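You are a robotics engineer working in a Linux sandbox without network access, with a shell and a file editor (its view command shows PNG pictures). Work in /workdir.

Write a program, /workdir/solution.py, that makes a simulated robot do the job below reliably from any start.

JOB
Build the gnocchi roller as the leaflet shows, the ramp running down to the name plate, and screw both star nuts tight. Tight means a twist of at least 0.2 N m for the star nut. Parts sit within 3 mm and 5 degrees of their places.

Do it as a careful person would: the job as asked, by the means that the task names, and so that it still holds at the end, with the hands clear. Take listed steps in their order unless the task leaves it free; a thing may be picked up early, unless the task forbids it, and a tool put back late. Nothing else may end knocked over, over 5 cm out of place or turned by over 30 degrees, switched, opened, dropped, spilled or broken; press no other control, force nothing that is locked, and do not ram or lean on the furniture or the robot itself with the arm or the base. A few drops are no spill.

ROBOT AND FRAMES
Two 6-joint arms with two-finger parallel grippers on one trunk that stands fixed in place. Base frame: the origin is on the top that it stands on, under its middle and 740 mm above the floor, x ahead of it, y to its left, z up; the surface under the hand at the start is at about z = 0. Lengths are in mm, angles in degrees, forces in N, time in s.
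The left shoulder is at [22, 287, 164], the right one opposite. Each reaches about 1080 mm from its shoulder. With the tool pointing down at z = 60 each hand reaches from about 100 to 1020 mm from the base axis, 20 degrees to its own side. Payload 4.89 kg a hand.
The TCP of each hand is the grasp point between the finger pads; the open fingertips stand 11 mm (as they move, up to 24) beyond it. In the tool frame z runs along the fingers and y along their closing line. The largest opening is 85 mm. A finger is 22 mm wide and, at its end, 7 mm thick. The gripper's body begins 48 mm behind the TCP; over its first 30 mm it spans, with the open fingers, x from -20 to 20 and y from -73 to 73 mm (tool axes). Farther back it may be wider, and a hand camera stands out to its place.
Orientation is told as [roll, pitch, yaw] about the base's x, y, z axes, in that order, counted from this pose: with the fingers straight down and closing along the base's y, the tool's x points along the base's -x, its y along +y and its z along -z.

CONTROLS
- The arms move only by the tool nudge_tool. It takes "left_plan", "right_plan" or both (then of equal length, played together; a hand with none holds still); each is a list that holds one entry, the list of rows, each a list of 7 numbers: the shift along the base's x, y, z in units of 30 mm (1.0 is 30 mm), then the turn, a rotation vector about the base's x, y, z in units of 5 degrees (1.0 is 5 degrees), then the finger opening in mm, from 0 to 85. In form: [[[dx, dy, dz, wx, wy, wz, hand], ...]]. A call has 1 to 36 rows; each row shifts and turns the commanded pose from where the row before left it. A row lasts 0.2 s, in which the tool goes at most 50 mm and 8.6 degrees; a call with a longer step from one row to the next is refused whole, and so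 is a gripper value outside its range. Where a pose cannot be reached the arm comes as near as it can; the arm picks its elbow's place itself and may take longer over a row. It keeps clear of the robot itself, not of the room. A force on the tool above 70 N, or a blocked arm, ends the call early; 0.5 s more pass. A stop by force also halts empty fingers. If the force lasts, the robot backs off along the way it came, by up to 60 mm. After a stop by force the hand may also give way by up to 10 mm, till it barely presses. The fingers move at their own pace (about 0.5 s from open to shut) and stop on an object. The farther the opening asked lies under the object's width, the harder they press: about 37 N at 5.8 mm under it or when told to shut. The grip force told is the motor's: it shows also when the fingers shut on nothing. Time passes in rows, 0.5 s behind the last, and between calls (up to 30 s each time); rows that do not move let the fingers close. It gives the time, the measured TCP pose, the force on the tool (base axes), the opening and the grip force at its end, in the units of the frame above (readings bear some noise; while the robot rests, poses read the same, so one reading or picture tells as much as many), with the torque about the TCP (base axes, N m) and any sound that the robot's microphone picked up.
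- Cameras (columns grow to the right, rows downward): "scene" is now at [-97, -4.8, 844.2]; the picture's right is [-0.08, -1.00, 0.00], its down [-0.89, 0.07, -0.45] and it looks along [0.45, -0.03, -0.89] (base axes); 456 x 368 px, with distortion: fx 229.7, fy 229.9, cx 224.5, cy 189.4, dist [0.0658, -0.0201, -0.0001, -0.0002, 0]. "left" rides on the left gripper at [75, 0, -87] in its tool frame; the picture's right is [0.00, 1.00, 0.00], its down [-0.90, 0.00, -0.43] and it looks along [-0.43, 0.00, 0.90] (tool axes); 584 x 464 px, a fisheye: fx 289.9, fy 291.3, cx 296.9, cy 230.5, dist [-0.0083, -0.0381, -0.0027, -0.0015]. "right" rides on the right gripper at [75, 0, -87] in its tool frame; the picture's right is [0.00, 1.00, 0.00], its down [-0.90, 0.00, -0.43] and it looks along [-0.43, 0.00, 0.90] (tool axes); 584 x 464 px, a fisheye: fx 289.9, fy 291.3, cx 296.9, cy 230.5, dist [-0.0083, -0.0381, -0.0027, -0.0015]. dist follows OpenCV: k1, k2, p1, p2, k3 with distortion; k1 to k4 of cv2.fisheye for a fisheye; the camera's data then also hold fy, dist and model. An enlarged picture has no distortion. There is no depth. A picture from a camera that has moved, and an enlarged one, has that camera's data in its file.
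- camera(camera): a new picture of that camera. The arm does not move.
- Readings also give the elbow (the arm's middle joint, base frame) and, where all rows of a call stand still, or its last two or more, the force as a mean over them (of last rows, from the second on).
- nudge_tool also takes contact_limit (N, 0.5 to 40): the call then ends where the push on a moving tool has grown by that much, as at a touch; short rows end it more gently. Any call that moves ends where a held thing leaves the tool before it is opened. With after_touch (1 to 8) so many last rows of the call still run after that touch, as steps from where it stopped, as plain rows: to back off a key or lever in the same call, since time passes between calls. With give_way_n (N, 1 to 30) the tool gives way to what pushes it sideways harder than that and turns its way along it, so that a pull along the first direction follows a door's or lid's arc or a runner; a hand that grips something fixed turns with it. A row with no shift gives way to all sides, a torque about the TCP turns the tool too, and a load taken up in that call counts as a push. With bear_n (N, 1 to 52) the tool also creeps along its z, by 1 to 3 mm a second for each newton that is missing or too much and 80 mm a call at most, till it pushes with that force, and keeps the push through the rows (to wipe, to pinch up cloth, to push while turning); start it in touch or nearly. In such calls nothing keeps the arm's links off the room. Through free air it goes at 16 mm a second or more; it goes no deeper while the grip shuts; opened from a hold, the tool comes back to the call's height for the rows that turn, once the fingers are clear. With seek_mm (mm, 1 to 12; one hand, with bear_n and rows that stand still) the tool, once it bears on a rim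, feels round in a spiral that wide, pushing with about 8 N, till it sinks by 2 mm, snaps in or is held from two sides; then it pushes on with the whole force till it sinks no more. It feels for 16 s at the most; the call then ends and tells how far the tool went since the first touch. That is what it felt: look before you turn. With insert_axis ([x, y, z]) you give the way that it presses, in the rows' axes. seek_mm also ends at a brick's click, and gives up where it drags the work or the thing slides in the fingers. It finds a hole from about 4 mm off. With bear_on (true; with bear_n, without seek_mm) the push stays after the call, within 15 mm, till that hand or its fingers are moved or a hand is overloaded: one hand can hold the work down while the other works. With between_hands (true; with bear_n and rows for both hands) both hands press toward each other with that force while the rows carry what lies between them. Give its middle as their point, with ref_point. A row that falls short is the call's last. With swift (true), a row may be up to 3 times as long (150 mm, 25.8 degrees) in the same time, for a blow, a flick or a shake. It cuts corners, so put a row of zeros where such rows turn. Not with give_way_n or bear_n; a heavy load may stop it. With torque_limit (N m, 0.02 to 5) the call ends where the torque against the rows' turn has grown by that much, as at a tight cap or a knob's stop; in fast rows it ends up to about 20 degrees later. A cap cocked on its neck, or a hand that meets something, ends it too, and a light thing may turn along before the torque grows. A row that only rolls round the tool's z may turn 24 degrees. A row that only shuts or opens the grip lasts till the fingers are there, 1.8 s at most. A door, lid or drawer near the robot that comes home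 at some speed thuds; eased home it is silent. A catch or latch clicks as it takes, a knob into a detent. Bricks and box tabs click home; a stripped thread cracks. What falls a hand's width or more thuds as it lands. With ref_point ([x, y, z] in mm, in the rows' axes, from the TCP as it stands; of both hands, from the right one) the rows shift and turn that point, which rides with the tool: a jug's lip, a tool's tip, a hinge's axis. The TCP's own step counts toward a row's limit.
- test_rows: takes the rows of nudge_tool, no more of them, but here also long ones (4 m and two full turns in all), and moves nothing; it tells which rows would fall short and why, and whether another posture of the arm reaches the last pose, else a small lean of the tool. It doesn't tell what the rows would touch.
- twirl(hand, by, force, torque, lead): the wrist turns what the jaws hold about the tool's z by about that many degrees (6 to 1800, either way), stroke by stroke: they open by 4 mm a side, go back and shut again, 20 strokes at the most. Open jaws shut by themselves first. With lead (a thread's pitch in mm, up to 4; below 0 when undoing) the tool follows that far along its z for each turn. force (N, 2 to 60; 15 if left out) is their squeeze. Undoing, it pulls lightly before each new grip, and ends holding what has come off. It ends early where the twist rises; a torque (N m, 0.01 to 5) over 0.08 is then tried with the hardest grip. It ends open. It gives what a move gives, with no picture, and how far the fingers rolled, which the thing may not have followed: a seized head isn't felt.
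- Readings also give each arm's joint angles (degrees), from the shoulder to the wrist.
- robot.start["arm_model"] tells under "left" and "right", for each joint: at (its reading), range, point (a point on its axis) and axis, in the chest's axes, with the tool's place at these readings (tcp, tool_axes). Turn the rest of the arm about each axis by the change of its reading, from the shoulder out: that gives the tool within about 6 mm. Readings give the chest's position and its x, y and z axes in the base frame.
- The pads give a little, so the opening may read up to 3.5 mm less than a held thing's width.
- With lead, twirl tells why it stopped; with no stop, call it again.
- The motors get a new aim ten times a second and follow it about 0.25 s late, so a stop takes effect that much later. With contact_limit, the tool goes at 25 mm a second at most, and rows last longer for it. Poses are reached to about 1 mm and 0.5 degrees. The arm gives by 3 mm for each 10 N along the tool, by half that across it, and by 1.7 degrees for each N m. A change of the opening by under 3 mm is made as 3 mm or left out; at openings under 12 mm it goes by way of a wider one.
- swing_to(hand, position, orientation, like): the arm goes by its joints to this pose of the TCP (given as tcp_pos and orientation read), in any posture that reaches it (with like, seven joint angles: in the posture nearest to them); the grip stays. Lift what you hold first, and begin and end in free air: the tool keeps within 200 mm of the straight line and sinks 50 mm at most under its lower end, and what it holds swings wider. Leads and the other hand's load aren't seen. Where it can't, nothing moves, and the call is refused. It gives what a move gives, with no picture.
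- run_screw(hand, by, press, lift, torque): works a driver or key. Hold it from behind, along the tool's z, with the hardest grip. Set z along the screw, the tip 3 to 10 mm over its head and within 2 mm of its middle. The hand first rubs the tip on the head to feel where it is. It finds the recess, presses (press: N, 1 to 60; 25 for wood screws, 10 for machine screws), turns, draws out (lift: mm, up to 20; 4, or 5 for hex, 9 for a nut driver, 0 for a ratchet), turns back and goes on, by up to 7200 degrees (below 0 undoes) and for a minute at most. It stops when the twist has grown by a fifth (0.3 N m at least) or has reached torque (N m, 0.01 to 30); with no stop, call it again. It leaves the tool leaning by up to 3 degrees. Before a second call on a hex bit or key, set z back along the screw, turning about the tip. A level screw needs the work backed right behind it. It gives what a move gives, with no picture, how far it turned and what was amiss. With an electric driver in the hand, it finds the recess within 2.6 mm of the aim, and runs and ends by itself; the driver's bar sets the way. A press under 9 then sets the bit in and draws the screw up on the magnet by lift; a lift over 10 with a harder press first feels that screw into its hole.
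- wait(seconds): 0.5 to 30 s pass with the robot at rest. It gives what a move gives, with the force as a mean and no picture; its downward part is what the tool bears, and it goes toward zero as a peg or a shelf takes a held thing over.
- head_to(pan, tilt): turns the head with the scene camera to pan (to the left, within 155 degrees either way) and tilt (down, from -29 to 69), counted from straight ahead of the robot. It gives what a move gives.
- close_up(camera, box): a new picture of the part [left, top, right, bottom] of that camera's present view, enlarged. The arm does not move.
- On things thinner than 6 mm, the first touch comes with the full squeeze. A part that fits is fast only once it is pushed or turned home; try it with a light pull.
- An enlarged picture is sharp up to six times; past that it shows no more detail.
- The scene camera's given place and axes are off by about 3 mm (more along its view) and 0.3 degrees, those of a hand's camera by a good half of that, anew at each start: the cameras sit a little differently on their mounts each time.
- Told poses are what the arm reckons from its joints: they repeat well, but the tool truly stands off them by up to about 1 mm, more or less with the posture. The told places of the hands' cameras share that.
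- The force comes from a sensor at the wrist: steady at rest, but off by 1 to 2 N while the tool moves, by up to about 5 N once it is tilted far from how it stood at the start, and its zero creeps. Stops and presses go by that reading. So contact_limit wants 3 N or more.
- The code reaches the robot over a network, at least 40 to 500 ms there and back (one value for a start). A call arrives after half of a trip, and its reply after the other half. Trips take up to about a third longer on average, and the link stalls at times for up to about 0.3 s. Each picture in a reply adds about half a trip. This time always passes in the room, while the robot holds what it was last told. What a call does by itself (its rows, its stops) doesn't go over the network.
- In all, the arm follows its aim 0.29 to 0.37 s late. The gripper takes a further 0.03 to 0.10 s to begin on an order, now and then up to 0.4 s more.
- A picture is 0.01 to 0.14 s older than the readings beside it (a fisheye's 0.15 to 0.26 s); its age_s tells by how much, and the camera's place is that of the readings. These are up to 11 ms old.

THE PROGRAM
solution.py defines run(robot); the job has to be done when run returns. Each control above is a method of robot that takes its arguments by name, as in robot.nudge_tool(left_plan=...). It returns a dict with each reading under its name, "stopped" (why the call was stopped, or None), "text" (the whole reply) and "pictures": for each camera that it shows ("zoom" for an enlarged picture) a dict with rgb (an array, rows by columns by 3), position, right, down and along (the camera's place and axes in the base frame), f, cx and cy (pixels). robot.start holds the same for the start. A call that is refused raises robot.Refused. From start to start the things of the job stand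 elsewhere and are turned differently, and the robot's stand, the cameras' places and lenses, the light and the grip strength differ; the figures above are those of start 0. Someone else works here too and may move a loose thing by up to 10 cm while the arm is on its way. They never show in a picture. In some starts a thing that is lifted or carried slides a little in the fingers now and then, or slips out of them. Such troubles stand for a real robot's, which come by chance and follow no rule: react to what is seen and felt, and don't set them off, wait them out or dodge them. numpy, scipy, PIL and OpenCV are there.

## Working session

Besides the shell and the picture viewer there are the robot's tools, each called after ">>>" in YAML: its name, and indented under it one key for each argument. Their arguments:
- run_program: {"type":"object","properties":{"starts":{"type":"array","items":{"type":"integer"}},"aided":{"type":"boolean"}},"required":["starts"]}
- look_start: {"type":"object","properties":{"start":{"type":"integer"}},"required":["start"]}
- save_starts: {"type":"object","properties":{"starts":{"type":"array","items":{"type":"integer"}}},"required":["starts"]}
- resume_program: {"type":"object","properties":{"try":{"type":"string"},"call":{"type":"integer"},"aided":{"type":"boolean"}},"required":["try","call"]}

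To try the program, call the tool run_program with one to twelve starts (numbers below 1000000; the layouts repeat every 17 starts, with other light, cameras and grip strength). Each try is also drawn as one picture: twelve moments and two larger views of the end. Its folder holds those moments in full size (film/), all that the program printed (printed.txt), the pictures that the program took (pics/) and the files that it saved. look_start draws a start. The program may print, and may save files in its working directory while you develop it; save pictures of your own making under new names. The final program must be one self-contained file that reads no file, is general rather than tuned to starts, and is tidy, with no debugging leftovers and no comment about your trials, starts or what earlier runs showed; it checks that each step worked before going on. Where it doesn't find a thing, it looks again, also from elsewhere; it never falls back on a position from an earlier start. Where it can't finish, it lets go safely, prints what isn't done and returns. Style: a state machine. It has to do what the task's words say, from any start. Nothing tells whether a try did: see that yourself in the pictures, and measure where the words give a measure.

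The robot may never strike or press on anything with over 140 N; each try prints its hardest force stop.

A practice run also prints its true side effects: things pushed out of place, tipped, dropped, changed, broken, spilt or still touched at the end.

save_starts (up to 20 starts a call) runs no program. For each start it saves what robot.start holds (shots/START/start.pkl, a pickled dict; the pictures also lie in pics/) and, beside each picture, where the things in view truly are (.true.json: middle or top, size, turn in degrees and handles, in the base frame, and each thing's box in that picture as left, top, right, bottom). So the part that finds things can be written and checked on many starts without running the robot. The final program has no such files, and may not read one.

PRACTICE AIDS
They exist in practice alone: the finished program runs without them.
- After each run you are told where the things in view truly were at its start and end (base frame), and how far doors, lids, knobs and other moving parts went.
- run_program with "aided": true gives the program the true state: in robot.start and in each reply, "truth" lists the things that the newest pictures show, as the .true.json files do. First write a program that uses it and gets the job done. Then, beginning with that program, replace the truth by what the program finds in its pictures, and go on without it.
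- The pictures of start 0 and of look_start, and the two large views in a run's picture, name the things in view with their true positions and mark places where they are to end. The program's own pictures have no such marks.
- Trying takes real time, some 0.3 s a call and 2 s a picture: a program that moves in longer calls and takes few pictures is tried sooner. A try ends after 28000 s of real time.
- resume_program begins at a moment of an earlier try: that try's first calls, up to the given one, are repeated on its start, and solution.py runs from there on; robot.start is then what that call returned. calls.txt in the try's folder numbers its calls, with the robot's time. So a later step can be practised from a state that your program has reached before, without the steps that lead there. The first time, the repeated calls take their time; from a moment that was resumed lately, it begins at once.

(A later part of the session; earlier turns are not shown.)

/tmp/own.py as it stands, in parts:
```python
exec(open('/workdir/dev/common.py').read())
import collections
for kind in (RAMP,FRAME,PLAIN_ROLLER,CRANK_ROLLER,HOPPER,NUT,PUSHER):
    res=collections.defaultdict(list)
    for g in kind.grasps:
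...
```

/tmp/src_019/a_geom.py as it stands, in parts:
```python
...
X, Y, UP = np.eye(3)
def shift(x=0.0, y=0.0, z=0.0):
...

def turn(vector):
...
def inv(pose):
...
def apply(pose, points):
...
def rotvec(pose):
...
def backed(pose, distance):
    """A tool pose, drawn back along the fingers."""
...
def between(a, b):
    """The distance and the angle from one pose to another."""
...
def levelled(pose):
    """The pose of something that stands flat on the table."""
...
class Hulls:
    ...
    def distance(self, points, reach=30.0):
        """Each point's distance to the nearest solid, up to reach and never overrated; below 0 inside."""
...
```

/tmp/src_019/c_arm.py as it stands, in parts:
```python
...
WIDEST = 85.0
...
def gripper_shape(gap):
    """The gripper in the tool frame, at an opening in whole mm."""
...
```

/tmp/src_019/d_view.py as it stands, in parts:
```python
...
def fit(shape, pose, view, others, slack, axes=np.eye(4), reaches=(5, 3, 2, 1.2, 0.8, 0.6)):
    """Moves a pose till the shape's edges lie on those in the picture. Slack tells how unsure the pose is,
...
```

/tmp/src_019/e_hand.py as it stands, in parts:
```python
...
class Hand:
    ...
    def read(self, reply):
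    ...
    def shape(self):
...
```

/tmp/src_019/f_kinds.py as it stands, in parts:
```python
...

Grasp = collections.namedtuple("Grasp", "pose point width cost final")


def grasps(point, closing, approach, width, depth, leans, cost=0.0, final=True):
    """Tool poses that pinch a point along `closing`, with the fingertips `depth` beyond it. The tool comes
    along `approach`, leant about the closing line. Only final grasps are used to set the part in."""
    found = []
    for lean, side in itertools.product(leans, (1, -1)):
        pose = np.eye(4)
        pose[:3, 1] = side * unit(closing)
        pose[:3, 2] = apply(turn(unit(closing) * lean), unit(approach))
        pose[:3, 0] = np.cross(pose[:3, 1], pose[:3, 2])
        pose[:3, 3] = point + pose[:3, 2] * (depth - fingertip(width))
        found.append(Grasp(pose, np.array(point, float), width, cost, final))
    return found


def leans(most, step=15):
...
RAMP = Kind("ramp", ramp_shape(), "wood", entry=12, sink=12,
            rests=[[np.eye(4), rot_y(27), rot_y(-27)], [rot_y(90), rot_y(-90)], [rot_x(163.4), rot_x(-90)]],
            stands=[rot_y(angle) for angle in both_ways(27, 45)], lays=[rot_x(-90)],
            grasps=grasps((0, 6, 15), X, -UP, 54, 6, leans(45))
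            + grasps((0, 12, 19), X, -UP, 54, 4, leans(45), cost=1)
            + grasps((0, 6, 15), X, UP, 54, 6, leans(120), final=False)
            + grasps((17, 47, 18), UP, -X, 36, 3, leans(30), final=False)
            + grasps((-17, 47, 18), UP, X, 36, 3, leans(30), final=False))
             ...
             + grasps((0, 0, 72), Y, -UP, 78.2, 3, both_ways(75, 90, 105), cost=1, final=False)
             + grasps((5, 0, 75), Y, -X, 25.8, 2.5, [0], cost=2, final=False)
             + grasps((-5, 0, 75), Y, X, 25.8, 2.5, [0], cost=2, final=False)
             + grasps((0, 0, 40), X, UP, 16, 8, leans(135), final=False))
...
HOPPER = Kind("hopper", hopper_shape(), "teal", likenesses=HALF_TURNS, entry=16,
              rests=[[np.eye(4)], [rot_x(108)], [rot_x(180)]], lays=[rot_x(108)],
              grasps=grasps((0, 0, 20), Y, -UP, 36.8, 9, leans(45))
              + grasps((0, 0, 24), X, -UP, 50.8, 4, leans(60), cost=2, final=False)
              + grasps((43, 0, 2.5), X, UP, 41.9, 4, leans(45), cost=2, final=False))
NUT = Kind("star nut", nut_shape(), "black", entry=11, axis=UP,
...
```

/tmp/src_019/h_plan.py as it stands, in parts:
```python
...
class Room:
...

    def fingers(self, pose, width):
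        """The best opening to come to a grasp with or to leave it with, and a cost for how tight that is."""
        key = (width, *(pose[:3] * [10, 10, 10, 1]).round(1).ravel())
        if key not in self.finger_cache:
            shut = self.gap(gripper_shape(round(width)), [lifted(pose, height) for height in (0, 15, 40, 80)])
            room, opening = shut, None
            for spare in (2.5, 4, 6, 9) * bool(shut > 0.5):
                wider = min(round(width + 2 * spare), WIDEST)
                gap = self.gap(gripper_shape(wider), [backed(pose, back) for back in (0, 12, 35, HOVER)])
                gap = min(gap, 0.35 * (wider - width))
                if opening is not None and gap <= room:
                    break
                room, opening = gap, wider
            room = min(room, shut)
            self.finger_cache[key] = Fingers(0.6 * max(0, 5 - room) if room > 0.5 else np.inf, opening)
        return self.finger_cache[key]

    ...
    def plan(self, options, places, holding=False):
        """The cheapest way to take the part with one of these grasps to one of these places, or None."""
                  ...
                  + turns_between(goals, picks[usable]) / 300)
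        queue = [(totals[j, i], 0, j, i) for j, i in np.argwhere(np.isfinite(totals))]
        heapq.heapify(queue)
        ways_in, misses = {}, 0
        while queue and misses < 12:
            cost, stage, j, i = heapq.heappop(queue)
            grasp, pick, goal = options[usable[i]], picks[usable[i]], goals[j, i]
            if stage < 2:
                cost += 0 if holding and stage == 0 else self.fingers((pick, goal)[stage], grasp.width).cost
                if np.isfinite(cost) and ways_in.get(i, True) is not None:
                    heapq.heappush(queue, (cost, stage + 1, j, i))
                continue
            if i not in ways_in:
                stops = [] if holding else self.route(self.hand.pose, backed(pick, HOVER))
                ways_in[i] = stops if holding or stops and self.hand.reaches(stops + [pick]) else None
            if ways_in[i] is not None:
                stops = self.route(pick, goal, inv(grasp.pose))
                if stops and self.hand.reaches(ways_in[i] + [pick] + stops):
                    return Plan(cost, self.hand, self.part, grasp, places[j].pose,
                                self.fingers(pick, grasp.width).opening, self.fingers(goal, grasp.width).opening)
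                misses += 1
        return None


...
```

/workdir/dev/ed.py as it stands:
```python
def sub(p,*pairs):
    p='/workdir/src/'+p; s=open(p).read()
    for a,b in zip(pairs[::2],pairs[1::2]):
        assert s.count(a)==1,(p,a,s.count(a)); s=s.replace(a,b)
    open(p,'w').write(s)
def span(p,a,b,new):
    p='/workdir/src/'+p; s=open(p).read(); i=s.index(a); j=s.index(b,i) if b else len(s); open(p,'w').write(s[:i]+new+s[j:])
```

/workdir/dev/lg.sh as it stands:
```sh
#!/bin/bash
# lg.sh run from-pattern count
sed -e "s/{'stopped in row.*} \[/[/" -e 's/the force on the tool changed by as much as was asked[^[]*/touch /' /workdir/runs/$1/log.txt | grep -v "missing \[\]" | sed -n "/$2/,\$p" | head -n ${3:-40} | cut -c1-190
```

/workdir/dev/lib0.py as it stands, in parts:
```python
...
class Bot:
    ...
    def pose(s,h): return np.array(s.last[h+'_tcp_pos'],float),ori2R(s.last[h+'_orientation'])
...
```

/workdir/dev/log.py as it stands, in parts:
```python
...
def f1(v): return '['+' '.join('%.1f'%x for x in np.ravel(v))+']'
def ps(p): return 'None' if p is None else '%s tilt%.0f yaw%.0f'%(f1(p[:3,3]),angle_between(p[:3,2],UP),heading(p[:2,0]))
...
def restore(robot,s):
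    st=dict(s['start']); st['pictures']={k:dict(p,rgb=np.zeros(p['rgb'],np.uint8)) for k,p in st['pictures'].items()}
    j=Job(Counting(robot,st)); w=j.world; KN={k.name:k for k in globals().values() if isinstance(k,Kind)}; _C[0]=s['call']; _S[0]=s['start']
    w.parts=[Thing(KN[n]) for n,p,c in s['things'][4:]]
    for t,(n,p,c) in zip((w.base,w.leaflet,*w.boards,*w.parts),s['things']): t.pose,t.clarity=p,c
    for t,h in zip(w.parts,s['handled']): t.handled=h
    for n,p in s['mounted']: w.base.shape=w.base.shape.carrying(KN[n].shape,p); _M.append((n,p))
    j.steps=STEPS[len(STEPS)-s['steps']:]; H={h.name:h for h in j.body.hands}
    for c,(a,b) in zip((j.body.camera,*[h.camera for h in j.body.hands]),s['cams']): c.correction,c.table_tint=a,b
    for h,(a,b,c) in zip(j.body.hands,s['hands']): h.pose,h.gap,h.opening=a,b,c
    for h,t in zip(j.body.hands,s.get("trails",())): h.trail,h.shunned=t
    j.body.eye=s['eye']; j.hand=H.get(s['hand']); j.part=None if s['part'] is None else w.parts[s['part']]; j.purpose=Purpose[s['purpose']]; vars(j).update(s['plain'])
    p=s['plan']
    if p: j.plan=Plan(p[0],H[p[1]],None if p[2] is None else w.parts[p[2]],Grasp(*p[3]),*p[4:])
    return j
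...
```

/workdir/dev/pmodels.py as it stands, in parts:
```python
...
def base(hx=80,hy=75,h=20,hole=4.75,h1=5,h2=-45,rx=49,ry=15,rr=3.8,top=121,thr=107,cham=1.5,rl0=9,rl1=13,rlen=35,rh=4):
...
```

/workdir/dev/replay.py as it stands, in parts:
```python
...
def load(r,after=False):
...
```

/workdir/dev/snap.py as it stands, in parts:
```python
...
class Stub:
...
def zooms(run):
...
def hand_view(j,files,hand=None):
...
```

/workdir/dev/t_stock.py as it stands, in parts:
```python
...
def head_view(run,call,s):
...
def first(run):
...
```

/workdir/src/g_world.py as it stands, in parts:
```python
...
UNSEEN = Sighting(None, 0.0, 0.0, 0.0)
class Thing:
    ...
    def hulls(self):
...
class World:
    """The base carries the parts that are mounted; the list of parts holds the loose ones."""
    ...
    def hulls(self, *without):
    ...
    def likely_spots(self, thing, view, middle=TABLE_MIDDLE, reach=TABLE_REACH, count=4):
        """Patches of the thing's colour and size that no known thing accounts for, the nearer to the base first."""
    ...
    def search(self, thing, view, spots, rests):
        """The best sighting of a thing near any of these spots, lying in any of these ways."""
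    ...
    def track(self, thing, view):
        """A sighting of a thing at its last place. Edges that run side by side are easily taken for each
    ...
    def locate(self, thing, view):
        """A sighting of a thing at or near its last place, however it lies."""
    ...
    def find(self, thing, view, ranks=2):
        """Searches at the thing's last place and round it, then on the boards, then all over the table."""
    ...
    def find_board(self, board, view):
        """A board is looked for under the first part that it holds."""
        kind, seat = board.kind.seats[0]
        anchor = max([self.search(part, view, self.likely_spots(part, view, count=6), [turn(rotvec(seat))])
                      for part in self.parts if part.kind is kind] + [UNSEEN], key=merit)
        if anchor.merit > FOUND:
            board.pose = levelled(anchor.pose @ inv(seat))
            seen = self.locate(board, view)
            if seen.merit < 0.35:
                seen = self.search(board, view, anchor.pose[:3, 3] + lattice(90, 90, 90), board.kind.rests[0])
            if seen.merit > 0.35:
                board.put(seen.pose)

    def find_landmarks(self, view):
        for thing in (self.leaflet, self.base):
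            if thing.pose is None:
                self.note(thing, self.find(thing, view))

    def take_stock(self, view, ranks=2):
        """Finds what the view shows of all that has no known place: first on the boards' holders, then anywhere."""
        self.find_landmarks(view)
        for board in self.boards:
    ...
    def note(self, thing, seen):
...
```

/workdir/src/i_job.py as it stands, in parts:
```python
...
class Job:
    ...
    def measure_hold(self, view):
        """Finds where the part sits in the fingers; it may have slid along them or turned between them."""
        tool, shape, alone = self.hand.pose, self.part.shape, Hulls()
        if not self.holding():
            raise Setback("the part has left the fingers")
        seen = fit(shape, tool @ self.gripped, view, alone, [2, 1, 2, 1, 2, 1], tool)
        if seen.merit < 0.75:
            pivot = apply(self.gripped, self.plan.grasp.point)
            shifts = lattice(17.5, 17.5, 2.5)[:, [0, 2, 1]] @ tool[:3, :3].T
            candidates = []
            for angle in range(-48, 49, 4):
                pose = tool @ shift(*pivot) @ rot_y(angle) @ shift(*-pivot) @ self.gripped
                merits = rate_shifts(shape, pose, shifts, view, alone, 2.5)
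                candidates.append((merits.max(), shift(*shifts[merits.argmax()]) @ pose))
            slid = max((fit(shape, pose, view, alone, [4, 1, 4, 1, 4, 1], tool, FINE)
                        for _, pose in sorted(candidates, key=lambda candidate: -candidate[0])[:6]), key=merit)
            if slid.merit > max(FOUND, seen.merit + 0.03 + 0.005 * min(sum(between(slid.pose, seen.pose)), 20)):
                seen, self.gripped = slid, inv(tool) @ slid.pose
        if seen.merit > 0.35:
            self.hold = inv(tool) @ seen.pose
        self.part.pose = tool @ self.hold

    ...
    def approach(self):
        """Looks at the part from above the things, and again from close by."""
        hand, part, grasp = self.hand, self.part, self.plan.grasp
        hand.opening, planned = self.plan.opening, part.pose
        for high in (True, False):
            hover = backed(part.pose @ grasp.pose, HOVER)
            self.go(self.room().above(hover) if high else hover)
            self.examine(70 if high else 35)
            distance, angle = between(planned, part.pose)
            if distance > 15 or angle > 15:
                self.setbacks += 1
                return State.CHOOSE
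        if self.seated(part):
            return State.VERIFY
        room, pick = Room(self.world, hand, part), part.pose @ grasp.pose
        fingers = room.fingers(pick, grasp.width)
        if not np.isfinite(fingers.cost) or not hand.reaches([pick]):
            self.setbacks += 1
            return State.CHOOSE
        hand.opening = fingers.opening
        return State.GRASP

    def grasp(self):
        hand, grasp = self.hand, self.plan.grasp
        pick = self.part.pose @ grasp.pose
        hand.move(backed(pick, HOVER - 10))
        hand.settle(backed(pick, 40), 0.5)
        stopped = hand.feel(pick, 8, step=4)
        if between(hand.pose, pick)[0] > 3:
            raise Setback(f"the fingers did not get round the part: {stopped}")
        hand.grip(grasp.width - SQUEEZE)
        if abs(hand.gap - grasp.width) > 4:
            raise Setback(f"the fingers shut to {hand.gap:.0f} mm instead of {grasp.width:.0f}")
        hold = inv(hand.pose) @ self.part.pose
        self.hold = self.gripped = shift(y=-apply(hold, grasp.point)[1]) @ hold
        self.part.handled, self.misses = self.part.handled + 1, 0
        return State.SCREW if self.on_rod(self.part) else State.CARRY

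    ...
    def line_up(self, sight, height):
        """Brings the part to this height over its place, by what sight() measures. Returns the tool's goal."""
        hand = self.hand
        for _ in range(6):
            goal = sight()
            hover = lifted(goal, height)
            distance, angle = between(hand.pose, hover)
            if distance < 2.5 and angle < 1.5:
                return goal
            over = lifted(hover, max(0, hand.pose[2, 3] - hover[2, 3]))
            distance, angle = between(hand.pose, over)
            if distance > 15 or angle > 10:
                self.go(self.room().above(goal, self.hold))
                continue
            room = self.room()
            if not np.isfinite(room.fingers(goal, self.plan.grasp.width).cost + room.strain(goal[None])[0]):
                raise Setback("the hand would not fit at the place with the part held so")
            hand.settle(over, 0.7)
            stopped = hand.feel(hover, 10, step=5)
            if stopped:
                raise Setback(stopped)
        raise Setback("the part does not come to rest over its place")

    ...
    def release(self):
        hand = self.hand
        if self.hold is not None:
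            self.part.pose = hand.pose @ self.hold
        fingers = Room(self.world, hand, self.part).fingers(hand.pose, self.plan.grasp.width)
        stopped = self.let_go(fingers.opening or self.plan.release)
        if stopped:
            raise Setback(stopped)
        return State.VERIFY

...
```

View /workdir/view/a.png

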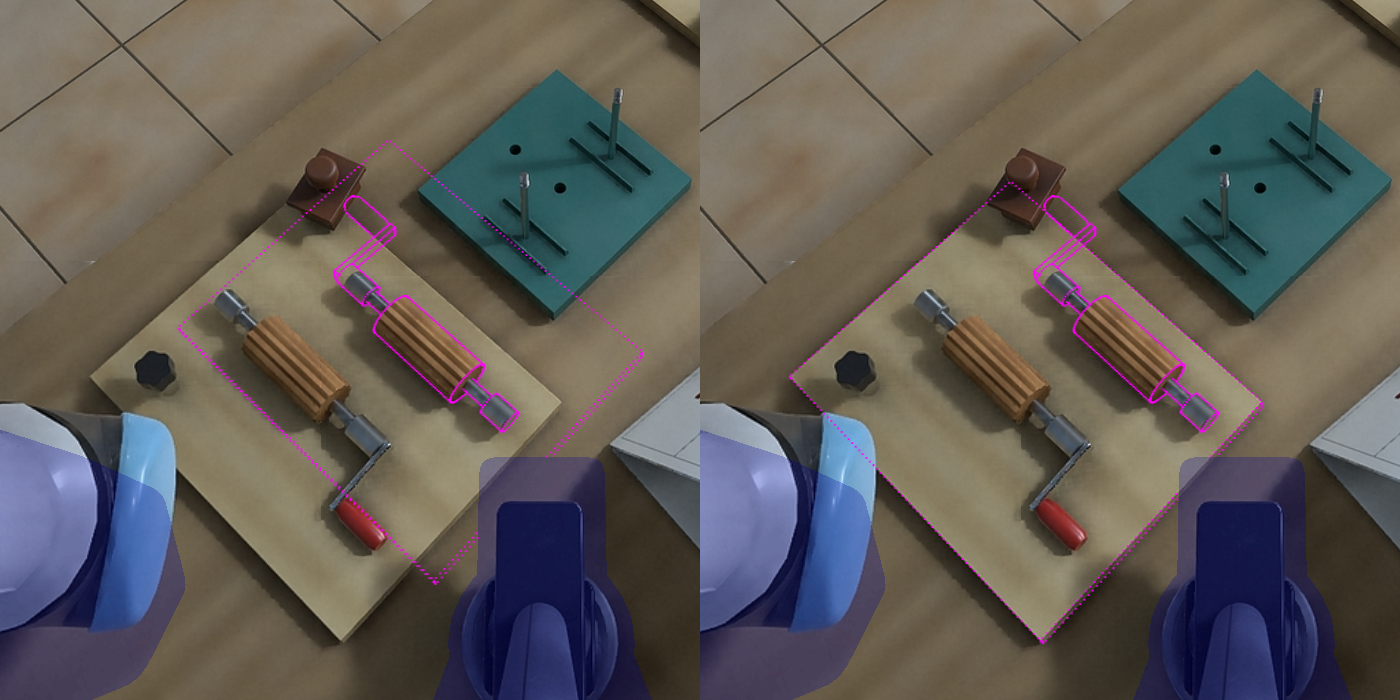

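```bash
cd /workdir && cat > /tmp/e2.py <<'E'
exec(open('/workdir/dev/ed.py').read())
sub('g_world.py','''        anchor = max([self.search(part, view, self.likely_spots(part, view, count=6), [turn(rotvec(seat))])
                      for part in self.parts if part.kind is kind] + [UNSEEN], key=merit)
''','''        anchor = max([self.search(part, view, [spot], [turn(rotvec(seat))]) for part in self.parts if part.kind is kind
                      for spot in self.likely_spots(part, view, count=5)] + [UNSEEN], key=merit)
''')
sub('f_kinds.py','"pose point width cost final")','"pose point width cost final widest")',
'leans, cost=0.0, final=True):','leans, cost=0.0, final=True, widest=WIDEST):',
'''Only final grasps are used to set the part in."""''','''Only final grasps are used to set the part in.
    The fingers have room to open to `widest`."""''',
'width, cost, final))','width, cost, final, widest))',
'grasps((5, 0, 75), Y, -X, 25.8, 2.5, [0], cost=2, final=False)','grasps((5, 0, 75), Y, -X, 25.8, 2.5, [0], cost=2, final=False, widest=30)',
'grasps((-5, 0, 75), Y, X, 25.8, 2.5, [0], cost=2, final=False)','grasps((-5, 0, 75), Y, X, 25.8, 2.5, [0], cost=2, final=False, widest=30)')
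sub('h_plan.py','def fingers(self, pose, width):','def fingers(self, pose, grasp):',
'''        key = (width, *(pose[:3] * [10, 10, 10, 1]).round(1).ravel())
''','''        width = grasp.width
        key = (width, *(pose[:3] * [10, 10, 10, 1]).round(1).ravel())
''','* bool(shut > 0.5):','* bool(shut > self.share):','wider = min(round(width + 2 * spare), WIDEST)','wider = min(round(width + 2 * spare), grasp.widest)',
'if room > 0.5 else np.inf','if room > self.share else np.inf',
'self.fingers((pick, goal)[stage], grasp.width)','self.fingers((pick, goal)[stage], grasp)',
'self.fingers(pick, grasp.width).opening, self.fingers(goal, grasp.width).opening','self.fingers(pick, grasp).opening, self.fingers(goal, grasp).opening')
sub('i_job.py','room.fingers(pick, grasp.width)','room.fingers(pick, grasp)','room.fingers(goal, self.plan.grasp.width)','room.fingers(goal, self.plan.grasp)',
'.fingers(hand.pose, self.plan.grasp.width)','.fingers(hand.pose, self.plan.grasp)',
'        if between(hand.pose, pick)[0] > 3:\n','        if stopped or between(hand.pose, pick)[0] > 3:\n')
E
python3 /tmp/e2.py; grep -n "fingers(" src/*.py dev/*.py | cut -c1-150; cat > /tmp/own2.py <<'E'
exec(open('/workdir/dev/common.py').read())
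def own(kind,g,spare):
    sh=gripper_shape(min(round(g.width+2*spare),85))
    return min(min(kind.shape.hulls.distance(apply(backed(g.pose,b),sh.points),10.0).min(), sh.hulls.distance(apply(inv(backed(g.pose,b)),kind.shape.points),10.0).min()) for b in ((0,12,35,70) if spare else (0,)))
for kind,args,L in ((RAMP,((0,6,15),X,-UP,54,6),leans(45)),(RAMP,((0,6,15),X,UP,54,6),leans(120)),(HOPPER,((43,0,2.5),X,UP,41.9,4),leans(45))):
    for l in L: print(kind.name,l,[[round(own(kind,g,s),1) for s in (0,2.5,9)] for g in grasps(*args,[l])])
E
python3 /tmp/own2.py | sed 's/np.float..//g'
```

```text
src/h_plan.py:110:    def fingers(self, pose, grasp):
src/h_plan.py:218:                cost += 0 if holding and stage == 0 else self.fingers((pick, goal)[stage], grasp).cost
src/h_plan.py:229:                                self.fingers(pick, grasp).opening, self.fingers(goal, grasp).opening)
src/i_job.py:383:        fingers = room.fingers(pick, grasp)
src/i_job.py:431:            if not np.isfinite(room.fingers(goal, self.plan.grasp).cost + room.strain(goal[None])[0]):
src/i_job.py:489:        fingers = Room(self.world, hand, self.part).fingers(hand.pose, self.plan.grasp)
dev/t7.py:14:    ok=np.flatnonzero(np.isfinite(c)); fc=np.array([r.fingers(picks[i],NUT.grasps[i].width).cost for i in ok])
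dev/t_plan.py:26:        print('  %-8s %s %s c%.1f lean %d>%d open %d/%d fc %.1f/%.1f arm %d/%d roll %d>%d z%s %.1fs'%(p.part.kind.name[:8],pu.name[:2
ramp -45 [[(-2.5), (-1.1), (2.9)], [(-2.5), (-1.1), (2.9)]]
ramp -30 [[(-0.0), (2.5), (7.7)], [(-0.0), (2.5), (7.7)]]
ramp -15 [[(-0.0), (2.5), (9.0)], [(-0.0), (2.5), (9.0)]]
ramp 0 [[(-0.0), (2.5), (9.0)], [(-0.0), (2.5), (9.0)]]
ramp 15 [[(-0.0), (2.5), (9.0)], [(-0.0), (2.5), (9.0)]]
ramp 30 [[(-0.0), (2.5), (9.0)], [(-0.0), (2.5), (9.0)]]
ramp 45 [[(-0.0), (2.5), (9.0)], [(-0.0), (2.5), (9.0)]]
ramp -120 [[(-0.0), (2.5), (8.2)], [(-0.0), (2.5), (8.0)]]
ramp -105 [[(-2.8), (-1.6), (1.3)], [(-2.8), (-1.6), (1.3)]]
ramp -90 [[(-6.1), (-6.1), (-2.6)], [(-6.1), (-6.1), (-2.6)]]
ramp -75 [[(-6.0), (-6.2), (-3.6)], [(-6.0), (-6.2), (-3.6)]]
ramp -60 [[(-5.5), (-4.3), (-2.0)], [(-5.5), (-4.3), (-2.0)]]
ramp -45 [[(-0.3), (1.4), (5.7)], [(-0.3), (1.4), (5.7)]]
ramp -30 [[(-0.0), (2.5), (9.0)], [(-0.0), (2.5), (9.0)]]
ramp -15 [[(-0.0), (2.5), (9.0)], [(-0.0), (2.5), (9.0)]]
ramp 0 [[(-0.0), (2.5), (9.0)], [(-0.0), (2.5), (9.0)]]
ramp 15 [[(-0.0), (2.5), (9.0)], [(-0.0), (2.5), (9.0)]]
ramp 30 [[(-0.0), (2.5), (9.0)], [(-0.0), (2.5), (9.0)]]
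ramp 45 [[(-0.3), (1.6), (5.7)], [(-0.3), (1.6), (5.7)]]
ramp 60 [[(-3.9), (-1.9), (3.5)], [(-3.9), (-1.9), (3.5)]]
ramp 75 [[(-4.4), (-2.4), (2.0)], [(-4.4), (-2.4), (2.7)]]
ramp 90 [[(-3.6), (-1.6), (3.1)], [(-3.6), (-1.6), (3.1)]]
ramp 105 [[(-5.0), (-3.1), (1.9)], [(-5.0), (-3.1), (1.7)]]
ramp 120 [[(-4.9), (-3.1), (1.9)], [(-4.9), (-3.1), (1.9)]]
hopper -45 [[(-2.2), (-2.2), (-2.2)], [(-2.2), (-2.2), (-2.2)]]
hopper -30 [[(-0.0), (0.7), (0.7)], [(-0.0), (0.7), (0.7)]]
hopper -15 [[(-0.0), (2.3), (2.7)], [(-0.0), (2.5), (2.7)]]
hopper 0 [[(-0.0), (2.5), (4.0)], [(-0.0), (2.5), (4.0)]]
hopper 15 [[(-0.0), (2.5), (2.3)], [(-0.0), (2.5), (2.6)]]
hopper 30 [[(-0.0), (0.7), (0.7)], [(-0.0), (0.7), (0.7)]]
hopper 45 [[(-2.2), (-2.2), (-2.2)], [(-2.2), (-2.2), (-2.2)]]
```

```bash
cd /workdir && cat > /tmp/e3.py <<'E'
exec(open('/workdir/dev/ed.py').read())
sub('f_kinds.py','grasps=grasps((0, 6, 15), X, -UP, 54, 6, leans(45))','grasps=grasps((0, 6, 15), X, -UP, 54, 6, range(-30, 46, 15))',
'''            + grasps((0, 6, 15), X, UP, 54, 6, leans(120), final=False)
''','''            + grasps((0, 6, 15), X, UP, 54, 6, leans(45), final=False)
            + grasps((0, 28, 17), X, -Y, 54, 4, leans(30), final=False)
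            + grasps((0, -16, 10), X, Y, 54, 3, leans(30), final=False)
''','41.9, 4, leans(45), cost=2','41.9, 4, leans(30), cost=2')
E
python3 /tmp/e3.py; python3 /tmp/own.py | grep "ramp\|hopper\|25.8"; cat dev/t_fall.py | head -60; cat dev/fallsum.py
```

```text
ramp 54 [ 0.  6. 15.] True 12 min [-0.   2.5  4.   5.7  7.7] med [-0.   2.5  4.   6.   9. ] bad [0 0 0 0]
ramp 54 [ 0. 12. 19.] True 14 min [-0.2  1.8  2.6  4.3  5.7] med [-0.   2.5  4.   6.   9. ] bad [0 0 0 0]
ramp 54 [ 0.  6. 15.] False 14 min [-0.3  1.4  2.3  3.6  5.7] med [-0.   2.5  4.   6.   9. ] bad [0 0 0 0]
ramp 54 [ 0. 28. 17.] False 10 min [-0.   2.5  4.   6.   9. ] med [-0.   2.5  4.   6.   9. ] bad [0 0 0 0]
ramp 54 [  0. -16.  10.] False 10 min [-0.   2.5  4.   5.5  7.1] med [-0.   2.5  4.   5.8  8.2] bad [0 0 0 0]
ramp 36 [17. 47. 18.] False 10 min [-0.   2.5  4.   6.   9. ] med [-0.   2.5  4.   6.   9. ] bad [0 0 0 0]
ramp 36 [-17.  47.  18.] False 10 min [-0.   2.5  4.   6.   9. ] med [-0.   2.5  4.   6.   9. ] bad [0 0 0 0]
side frame 25.8 [ 5.  0. 75.] False 2 min [ 0.1  1.3  0.1 -1.9 -3.5] med [ 0.1  1.3  0.1 -1.9 -3.5] bad [0 2 2 2]
side frame 25.8 [-5.  0. 75.] False 2 min [ 0.1  1.3  0.1 -1.9 -3.5] med [ 0.1  1.3  0.1 -1.9 -3.5] bad [0 2 2 2]
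hopper 36.8 [ 0.  0. 20.] True 14 min [0.1 1.  1.3 1.7 2.4] med [0.1 1.9 2.3 2.7 3.3] bad [0 0 0 0]
hopper 50.8 [ 0.  0. 24.] False 18 min [0.1 1.1 1.8 2.6 3.9] med [0.1 1.7 2.5 3.6 5.1] bad [0 0 0 0]
hopper 41.9 [43.  0.  2.] False 10 min [-0.   0.7  0.7  0.6  0.7] med [-0.   2.4  2.8  2.8  2.4] bad [0 0 0 0]
# planner on parts that have come to rest at random: t_fall.py seed count [kinds]
_a=__import__('sys').argv[:]; __name__='x'
exec(open('/workdir/dev/t_plan.py').read())
def ps(p): return '%s tilt%.0f yaw%.0f'%(p[:3,3].round(),angle_between(p[:3,2],UP),heading(p[:2,0]))
def scene(seed,only=None):
    rng=np.random.default_rng(seed); d=sorted(TR)[rng.integers(len(TR))]; j,w=setup(d)
    n=rng.choice([i for i,s in enumerate(STEPS) if not only or s.kind.name[:3] in only])
    for _ in range(n):
        c=j.candidates()[0]; c.pose=w.base.pose@j.step.place@rot_x(50*(c.kind is CRANK_ROLLER)); w.mount(c); j.steps.pop(0)
    part=j.candidates()[0]
    for other in j.candidates()[1:]: w.parts.remove(other) if rng.random()<2 else 0
    a,b=part.middle,apply(w.base.pose,j.step.place[:3,3]); H=w.hulls(part); rel=w.relief(part); rests=part.kind.rests_to(3)
    if part.kind is NUT: rests=[np.eye(4),rot_x(79),rot_x(79)@rot_z(30),rot_x(79)@rot_z(15),rot_x(180)]
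    k=rng.integers(len(rests))
    for _ in range(2000):
        xy=a+rng.random()*(b-a)+rng.normal(0,45,3); pose=rot_z(rng.random()*360)@rests[k]
        pose=shift(*(xy-apply(pose,part.shape.middle))*[1,1,0])@pose; P=apply(pose,part.shape.points); lo=P[:,2].min()
        feet=P[P[:,2]<lo+3]; g=rel.under(feet)
        if np.ptp(g)>0.1 or g[0]>21: continue
        pose=lifted(pose,g[0]-lo); P=apply(pose,part.shape.points)
        if H.distance(P[P[:,2]>g[0]+3]).min()>0.5 and (part.shape.hulls.moved(pose).distance(np.concatenate([apply(t.pose,t.shape.points) for t in w.standing(part)])).min()>-0.5): break
    else: return None
    part.pose=pose; part.handled=1
    return j,w,part,d,k,g[0]
if __name__=='x' and len(_a)>2 and 't_fall' in _a[0]:
  for seed in (eval(_a[1]) if ',' in _a[1] else range(int(_a[1]),int(_a[1])+int(_a[2]))):
    s=scene(seed,_a[3:])
    if not s: continue
    j,w,part,d,k,g=s; line=[]; t0=time.time(); start=ps(part.pose); ok=False
    for tries in range(5):
        p,pu=j.best_plan(j.body.hands,*j.tasks())
        if not p: p,pu=j.best_plan(j.body.hands,w.beside(part),ASIDE)
        if not p: break
        line.append('%s%s%.0f'%('' if p.part is part else '*',pu.name[:3],p.cost-DETOURS[pu]*(1+p.part.handled))); p.part.pose=p.place; p.part.handled+=1
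        if p.part.kind is RAMP and 40<angle_between(p.place[:3,2],UP)<50:
            q=min((p.place@rot_y(a) for a in(18,-18)),key=lambda q:angle_between(q[:3,2],UP)); p.part.pose=lifted(q,BOARD_TOP-apply(q,RAMP.shape.points)[:,2].min())
        if pu is Purpose.MOUNT: ok=True; break
    print('ok  ' if ok else 'FAIL',seed,d[-7:],part.kind.name[:6],'rest',k,'on %.0f'%g,start,*line,'%.0fs'%(time.time()-t0),flush=True)
import sys,re,collections
c=collections.defaultdict(lambda:[0,0,0,[]])
for f in sys.argv[1:]:
  for l in open(f):
    m=re.match(r'(\S+) +(\d+) (\S+) (.{4}).* rest (\d+) .*yaw-?\d+(.*) \d+s',l)
    if not m: print(l.strip()); continue
    e=c[m[4],m[5]]; e[0]+=1
    if m[1]=='FAIL': e[1]+=1; e[3].append(m[2])
    else: e[2]+=len(m[6].split())
for k in sorted(c): e=c[k]; print(k,'%d/%d fail'%(e[1],e[0]),'moves %.1f'%(e[2]/max(1,e[0]-e[1])),*e[3])
```

```bash
cd /workdir && export OMP_NUM_THREADS=1 OPENBLAS_NUM_THREADS=1; time python3 dev/t_stock.py > /tmp/stock_new.txt 2>&1; cat /tmp/stock_new.txt
```

```text
            leaf brd brd ramp fr  fr  pl  cr  hop nut nut push
013_start22  79   0   0  87  70  76  79  76  86  73  80  78  34s
013_start23  71   0   0  93  72  74  81  68  85  73* 70  81  35s
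013_start27  67   0   0  90  68  59  81  77  87  69* 81  76  32s
013_start28  58   0   0  86  71  72  79  75  83  73  80  77  29s
014_start21  59   0   0* 88  71  66  78* 80* 87  82* 84  79  36s
014_start24  67   0   0  89  74  73  82  77  85  74  81  73  33s
014_start25  67   0   0  88  76  72  75  76  85  78  66  77  31s
014_start26  68   0   0  90  66  56  76  78  83  68  69  78  34s
014_start30  67   0   0  90  76  60  78  78  82  75  65  75  45s
014_start32  75   0   0  90  76  82  80  78  91  71  79* 78  28s
014_start34  62   0   0  74  70  59  82  79  80  72* 76  75  31s
014_start35  75   0   0  94  73  75  74  77  79  72  79  75  27s
014_start44  67   0   0* 89  66  55  77* 76  79  73* 66* 74* 44s
015_start37  80   0   0  93  76  77  78  79  86  83  78  78  30s
015_start41  66   0   0  88  73  74  79  67  83  69  77  73  32s
015_start42  77   0   0  86  74  73  77  74  83  79  59  79  38s
015_start46  74   0   0  91  74  76  78  78  84  66  77  78  34s
015_start47  69   0   0  91  70  60  82  81  86  74  78  78  34s
015_start48  67   0   0  91  76  67  81  70  89  78  60  76  43s
015_start51  67*  0   0  92  73  59  81  79  87  79  66  77  45s
015_start61  66   0   0  90  70  60  80  78  79  77  62  72  45s
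019_start36  77   0   0  86  87  81  74  77  78  69  76  71  35s
019_start39  59   0   0  91  75  77  80  77  89  75  82  79  33s
019_start40  83   0   0  92  74  76  81  73  88  75  73  81  33s
019_start45  63   0   0  92  76  75  82  77  87  74  83  79  29s
019_start49  74   0   0  85  75  84  81  76  86  73  63  73  34s
019_start50  70   0*  0* 89* 69* 73* 77* 76* 80  66* 78  84  28s
019_start68  62   0   0  91  65  61  78  76  81  82  65  73  45s
019_start78  68   0   0  88  72  60  80  79  84  68  81  75  32s
real	8m44.957s
user	17m1.632s
sys	0m1.243s
```

```bash
cd /workdir && rm -f view/a.png; python3 dev/mont.py view/a.png 2 0.5 /tmp/stock_014_start21.jpg /tmp/stock_014_start44.jpg /tmp/stock_019_start50.jpg /tmp/stock_015_start51.jpg
```

```text
(no output)
```

View /workdir/view/a.png

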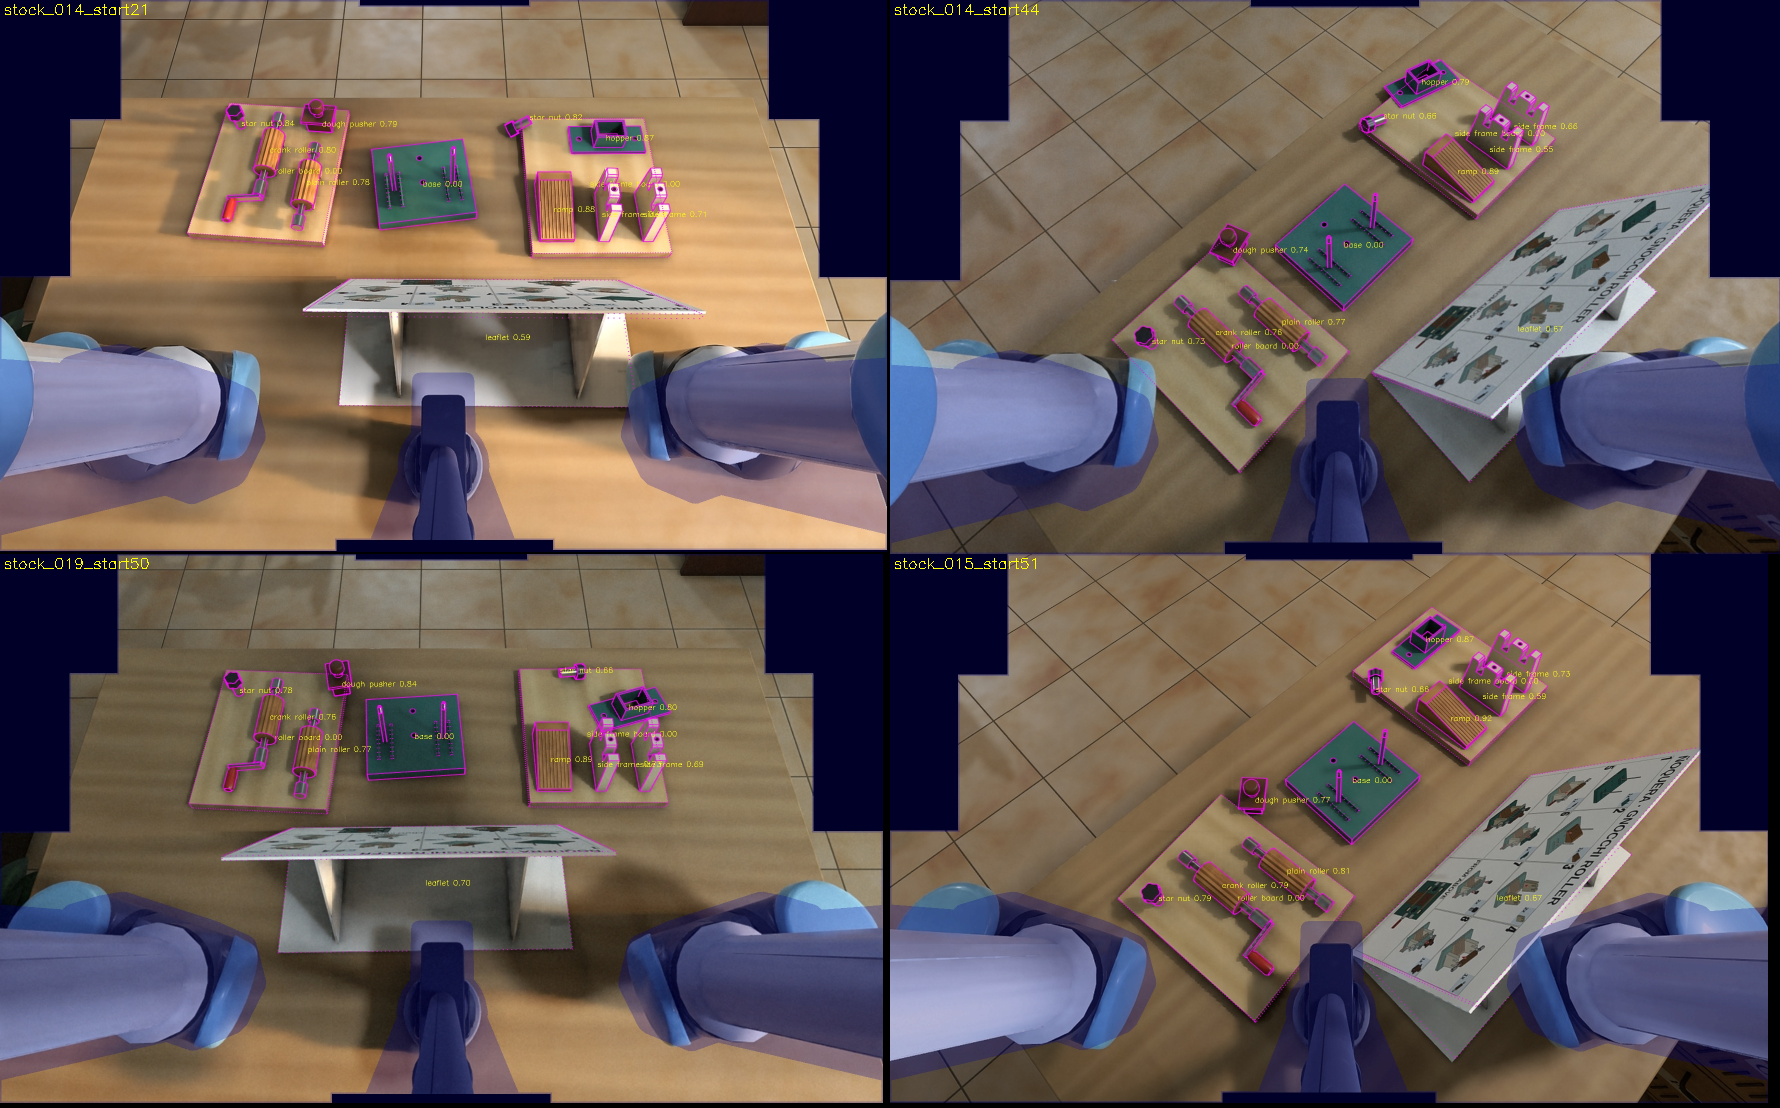

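```bash
cd /workdir && cat > /tmp/t_leaf.py <<'E'
import sys; sys.argv=sys.argv[:1]; __name__='x'
exec(open('/workdir/dev/t_stock.py').read())
def one(run):
    c,s=first(run); v=head_view(run,c,s); w=World(); w.base.pose=s['things'][0][1]; w.find_landmarks(v); L=w.leaflet; p=L.pose; o=w.hulls(L)
    tr=w.track(L,v)
    fs=[fit(L.shape,levelled(p@shift(x)),v,o,[4,4,.5,.2,.2,2],reaches=(3,2,1.2,.8)) for x in (-12,-6,0,6,12)]
    return '%s %.2f track %.2f %s | %s'%(run,L.clarity,tr.merit,f1((inv(p)@tr.pose)[:2,3]),'  '.join('%.2f@%.0f'%(f.merit,(inv(p)@f.pose)[0,3]) for f in fs))
runs=[d.split('/')[-2] for d in sorted(glob.glob('/workdir/runs/01[3459]*/snap0000.pkl'))]; runs=[r for r in runs if first(r)]
for run in runs: print(one(run),flush=True)
E
export OMP_NUM_THREADS=1 OPENBLAS_NUM_THREADS=1; time python3 /tmp/t_leaf.py
```

```text
013_start22 0.79 track 0.79 [-0.0 0.0] | 0.58@-10  0.60@-5  0.70@-0  0.60@3  0.58@10
013_start23 0.71 track 0.71 [-0.0 0.0] | 0.57@-12  0.59@-6  0.71@0  0.57@5  0.57@11
013_start27 0.67 track 0.67 [0.1 0.1] | 0.53@-12  0.61@-3  0.66@0  0.56@4  0.53@9
013_start28 0.58 track 0.67 [-0.1 -0.2] | 0.51@-11  0.54@-7  0.58@-0  0.53@4  0.51@10
014_start21 0.59 track 0.59 [-0.0 -0.0] | 0.54@-10  0.56@-5  0.59@-0  0.56@4  0.52@11
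014_start24 0.67 track 0.80 [-0.9 1.0] | 0.60@-10  0.63@-5  0.69@-1  0.64@2  0.60@9
014_start25 0.67 track 0.71 [0.5 0.6] | 0.63@-10  0.65@-5  0.68@-0  0.65@5  0.62@9
014_start26 0.68 track 0.68 [-0.0 -0.0] | 0.57@-11  0.64@-3  0.68@0  0.62@4  0.59@8
014_start30 0.67 track 0.67 [-0.0 -0.1] | 0.59@-11  0.64@-3  0.67@-0  0.60@5  0.57@9
014_start32 0.75 track 0.75 [0.0 0.0] | 0.64@-11  0.65@-7  0.75@-0  0.66@5  0.64@12
014_start34 0.62 track 0.73 [8.8 -1.3] | 0.48@-13  0.52@-4  0.59@1  0.56@5  0.57@12
014_start35 0.75 track 0.75 [0.0 0.0] | 0.63@-11  0.65@-5  0.75@0  0.65@6  0.65@10
014_start44 0.67 track 0.67 [-0.0 0.0] | 0.58@-11  0.61@-6  0.67@-0  0.61@4  0.58@9
015_start37 0.80 track 0.80 [0.0 0.0] | 0.60@-10  0.61@-6  0.73@-0  0.60@6  0.67@12
015_start41 0.66 track 0.79 [-0.9 0.9] | 0.57@-10  0.61@-5  0.69@-1  0.59@4  0.58@10
015_start42 0.77 track 0.77 [0.0 0.0] | 0.56@-11  0.58@-6  0.68@-0  0.58@4  0.55@10
015_start46 0.74 track 0.73 [-0.1 0.1] | 0.61@-12  0.61@-9  0.73@-0  0.63@4  0.61@12
015_start47 0.69 track 0.69 [0.0 -0.0] | 0.60@-11  0.61@-6  0.69@0  0.62@4  0.58@9
015_start48 0.67 track 0.76 [-0.4 0.5] | 0.63@-9  0.68@-4  0.67@1  0.66@5  0.63@9
015_start51 0.67 track 0.74 [7.9 -0.8] | 0.55@-12  0.59@-6  0.67@0  0.66@6  0.64@10
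015_start61 0.66 track 0.69 [0.9 -0.1] | 0.63@-11  0.64@-5  0.67@0  0.65@4  0.61@9
019_start36 0.77 track 0.78 [-0.2 -0.1] | 0.66@-10  0.65@-5  0.76@0  0.65@7  0.66@11
019_start39 0.59 track 0.60 [0.0 0.2] | 0.51@-12  0.55@-4  0.60@0  0.56@5  0.52@10
019_start40 0.83 track 0.83 [-0.0 -0.0] | 0.62@-10  0.64@-5  0.75@-0  0.65@3  0.63@11
019_start45 0.63 track 0.76 [-0.7 0.8] | 0.58@-10  0.63@-4  0.70@-1  0.61@4  0.60@10
019_start49 0.74 track 0.74 [-0.0 0.0] | 0.61@-10  0.62@-7  0.74@0  0.61@6  0.61@13
019_start50 0.70 track 0.70 [0.0 0.0] | 0.57@-13  0.57@-6  0.70@0  0.57@5  0.57@12
019_start68 0.62 track 0.68 [7.9 -0.3] | 0.53@-12  0.55@-6  0.63@0  0.67@8  0.70@11
019_start78 0.68 track 0.70 [0.6 -0.7] | 0.58@-12  0.65@-3  0.68@-0  0.61@4  0.58@10
real	2m28.016s
user	2m27.653s
sys	0m1.294s
```

```bash
cd /workdir && cat > /tmp/e4.py <<'E'
exec(open('/workdir/dev/ed.py').read())
sub('g_world.py','''                self.note(thing, self.find(thing, view))

    def take_stock''','''                self.note(thing, self.find(thing, view))
                if thing.pose is not None:
                    self.note(thing, self.track(thing, view))

    def take_stock''')
E
python3 /tmp/e4.py; cat > /tmp/t_false.py <<'E'
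exec(open('/workdir/dev/snap.py').read())
run='019_start50'; Z=zooms(run)
for a,b in ((140,142),(151,153)):
    s=pickle.load(open('/workdir/runs/%s/snap%04d.pkl'%(run,a),'rb')); 
    if s['plan']: s['plan']=s['plan'][:3]+(s['plan'][3]+(85,),)+s['plan'][4:]
    _M.clear(); j=restore(Stub(),s); cs=[c for c in Z if a<c<=b]; v=hand_view(j,[Z[cs[0]]]); r=j.world.locate(j.part,v); print(cs,ps(r.pose),r.merit,r.edges,r.colour,r.seen)
E
python3 /tmp/t_false.py; sed -i 's/Grasp(\*p\[3\])/Grasp(*(p[3]+(85.0,))[:6])/' dev/log.py; dev/lg.sh 019_start78 "CARRY" 40
```

```text
[142] [731.7 45.8 15.9] tilt2 yaw90 0.6231820500641094 0.5992487593419534 0.67902637 1.0
[153] [709.8 52.9 60.8] tilt94 yaw90 0.6775744216938453 0.6901814195797042 0.6481581 1.0
CARRY t=120 cpu=53 wall=12:12:46 call~51 ramp
INSERT t=134 cpu=54 wall=12:13:23 call~54 ramp
   hold d008 [-0.1 -0.0 1.6 -0.0 2.7 0.4] m0.85 e0.83 c0.89 s0.65 gap 54.1
   base d009 [0.3 0.8 -0.2 0.1 0.0 0.1] m0.86 s0.41 to go [0.7 0.2 -126.3 -2.2 2.1 0.3]
   hold d010 [0.6 -0.2 2.4 -0.0 1.7 0.0] m0.84 e0.82 c0.89 s0.66 gap 54.1
   base d011 [0.3 -0.4 0.4 0.0 -0.0 -0.0] m0.95 s0.39 to go [0.4 0.8 -19.6 -1.3 1.2 -0.2]
   hold d012 [1.0 0.4 -3.6 0.1 -6.5 -0.2] m0.77 e0.73 c0.87 s0.51 gap 54.1
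   base d013 [-0.3 0.1 0.0 0.0 0.0 0.0] m0.91 s0.39 to go [-2.3 -2.9 -25.9 4.5 -4.7 -0.0]
   hold d014 [-1.0 -0.1 3.5 -0.2 6.5 0.2] m0.86 e0.85 c0.89 s0.67 gap 54.1
   base d015 [0.1 -0.1 -0.1 -0.1 0.0 -0.0] m0.87 s0.40 to go [2.8 2.5 -17.5 -4.7 4.5 0.1]
   hold d016 [0.0 0.1 -1.1 0.0 -2.1 0.0] m0.67 e0.59 c0.88 s0.65 gap 54.1
   base d017 [-0.2 0.2 -0.1 0.1 -0.0 0.0] m0.92 s0.40 to go [-0.2 -0.7 -23.9 1.1 -1.3 0.2]
   hold d018 [-0.3 0.1 1.4 -0.0 2.1 -0.1] m0.85 e0.83 c0.89 s0.66 gap 54.1
   base d019 [-0.1 -0.0 0.1 -0.0 0.0 -0.0] m0.94 s0.39 to go [1.0 0.6 -20.7 -1.4 1.9 0.1]
  SETBACK the part does not come to rest over its place
RECOVER t=169 cpu=56 wall=12:15:00 call~76 ramp
  plan MOUNT left c3.4 w 54 open 72 72 lean 5>5 from [355.8 3.3 146.9] tilt0 yaw136 to [355.7 3.2 20.0] tilt0 yaw136
CARRY t=174 cpu=56 wall=12:15:15 call~78 ramp
INSERT t=177 cpu=56 wall=12:15:20 call~79 ramp
   hold d020 [-0.2 -0.2 -0.3 0.0 0.4 0.1] m0.84 e0.82 c0.89 s0.67 gap 54.1
   base d021 [0.2 0.3 -0.3 -0.1 -0.0 -0.0] m0.98 s0.45 to go [0.0 -0.2 -128.6 -0.0 0.2 0.1]
   hold d022 [0.2 0.2 -0.2 0.0 -0.1 0.0] m0.86 e0.85 c0.88 s0.66 gap 54.1
   base d023 [-0.2 -0.2 0.4 0.1 0.0 0.0] m0.93 s0.39 to go [-0.1 -0.1 -22.8 0.0 0.2 0.1]
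    ! nudge_tool row 10 (left hand): touch  [352.3 -0.1 54.8] F [-0.2 -1.4 -0.2] T [0.17, -0.04, -0.01] gap 54.1
    feel short by [-0.2 -0.4 3.4]
RELEASE t=194 cpu=57 wall=12:16:06 call~87 ramp
VERIFY t=199 cpu=57 wall=12:16:17 call~89 ramp
   seated d024 True off [0.8 -0.4 0.4] m0.91 s1.00 base [0.3 0.1 -0.2 -0.0 -0.0 -0.0]
SURVEY t=199 cpu=57 wall=12:16:19 call~90 first side frame
CHOOSE t=206 cpu=60 wall=12:16:48 call~100 first side frame
  plan MOUNT left c2.3 w 16 open 34 34 lean 0>0 from [518.7 -265.4 16.1] tilt0 yaw135 to [366.2 -56.0 19.9] tilt0 yaw136
APPROACH t=206 cpu=62 wall=12:17:06 call~110 first side frame
   see d026 side frame d [0.3 0.5 0.1 0.1 -0.3 0.1] m0.93 e0.93 c0.92 s1.00
   see d027 side frame d [0.1 -0.3 0.1 -0.1 0.1 -0.0] m0.94 e0.95 c0.91 s1.00
GRASP t=232 cpu=67 wall=12:17:40 call~115 first side frame
  gap 16.0
CARRY t=242 cpu=67 wall=12:17:59 call~119 first side frame
INSERT t=249 cpu=67 wall=12:18:22 call~121 first side frame
   hold d028 [0.1 0.1 -0.2 -0.3 -0.2 -0.0] m0.88 e0.92 c0.78 s0.59 gap 16.0
   base d029 [0.2 -0.1 -0.0 -0.2 0.1 -0.0] m0.87 s0.71 to go [-0.2 0.7 -128.5 -0.0 -0.1 -0.1]
```

```bash
cd /workdir && cat > /tmp/e5.py <<'E'
exec(open('/workdir/dev/ed.py').read())
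sub('i_job.py','''        seen = fit(shape, tool @ self.gripped, view, alone, [2, 1, 2, 1, 2, 1], tool)
''','''        seen, again = (fit(shape, tool @ hold, view, alone, [2, 1, 2, 1, 2, 1], tool)
                       for hold in (self.gripped, self.hold))
        seen = again if again.merit > seen.merit + 0.03 else seen
''')
E
python3 /tmp/e5.py; cat dev/res.sh; dev/res.sh 019_start40 198; awk 'length>120' src/*.py
```

```text
#!/bin/bash
# res.sh run call [hook.py] : debug build that resumes from a snapshot
cd /workdir; python3 -c "
import base64,zlib
print('_RESUME=%r'%base64.b64encode(zlib.compress(open('runs/$1/snap%04d.pkl'%$2,'rb').read())).decode())" > /tmp/resume_blob.py
dev/mk.sh dev/dbg.py dev/log.py /tmp/resume_blob.py $3
2457 solution.py
```

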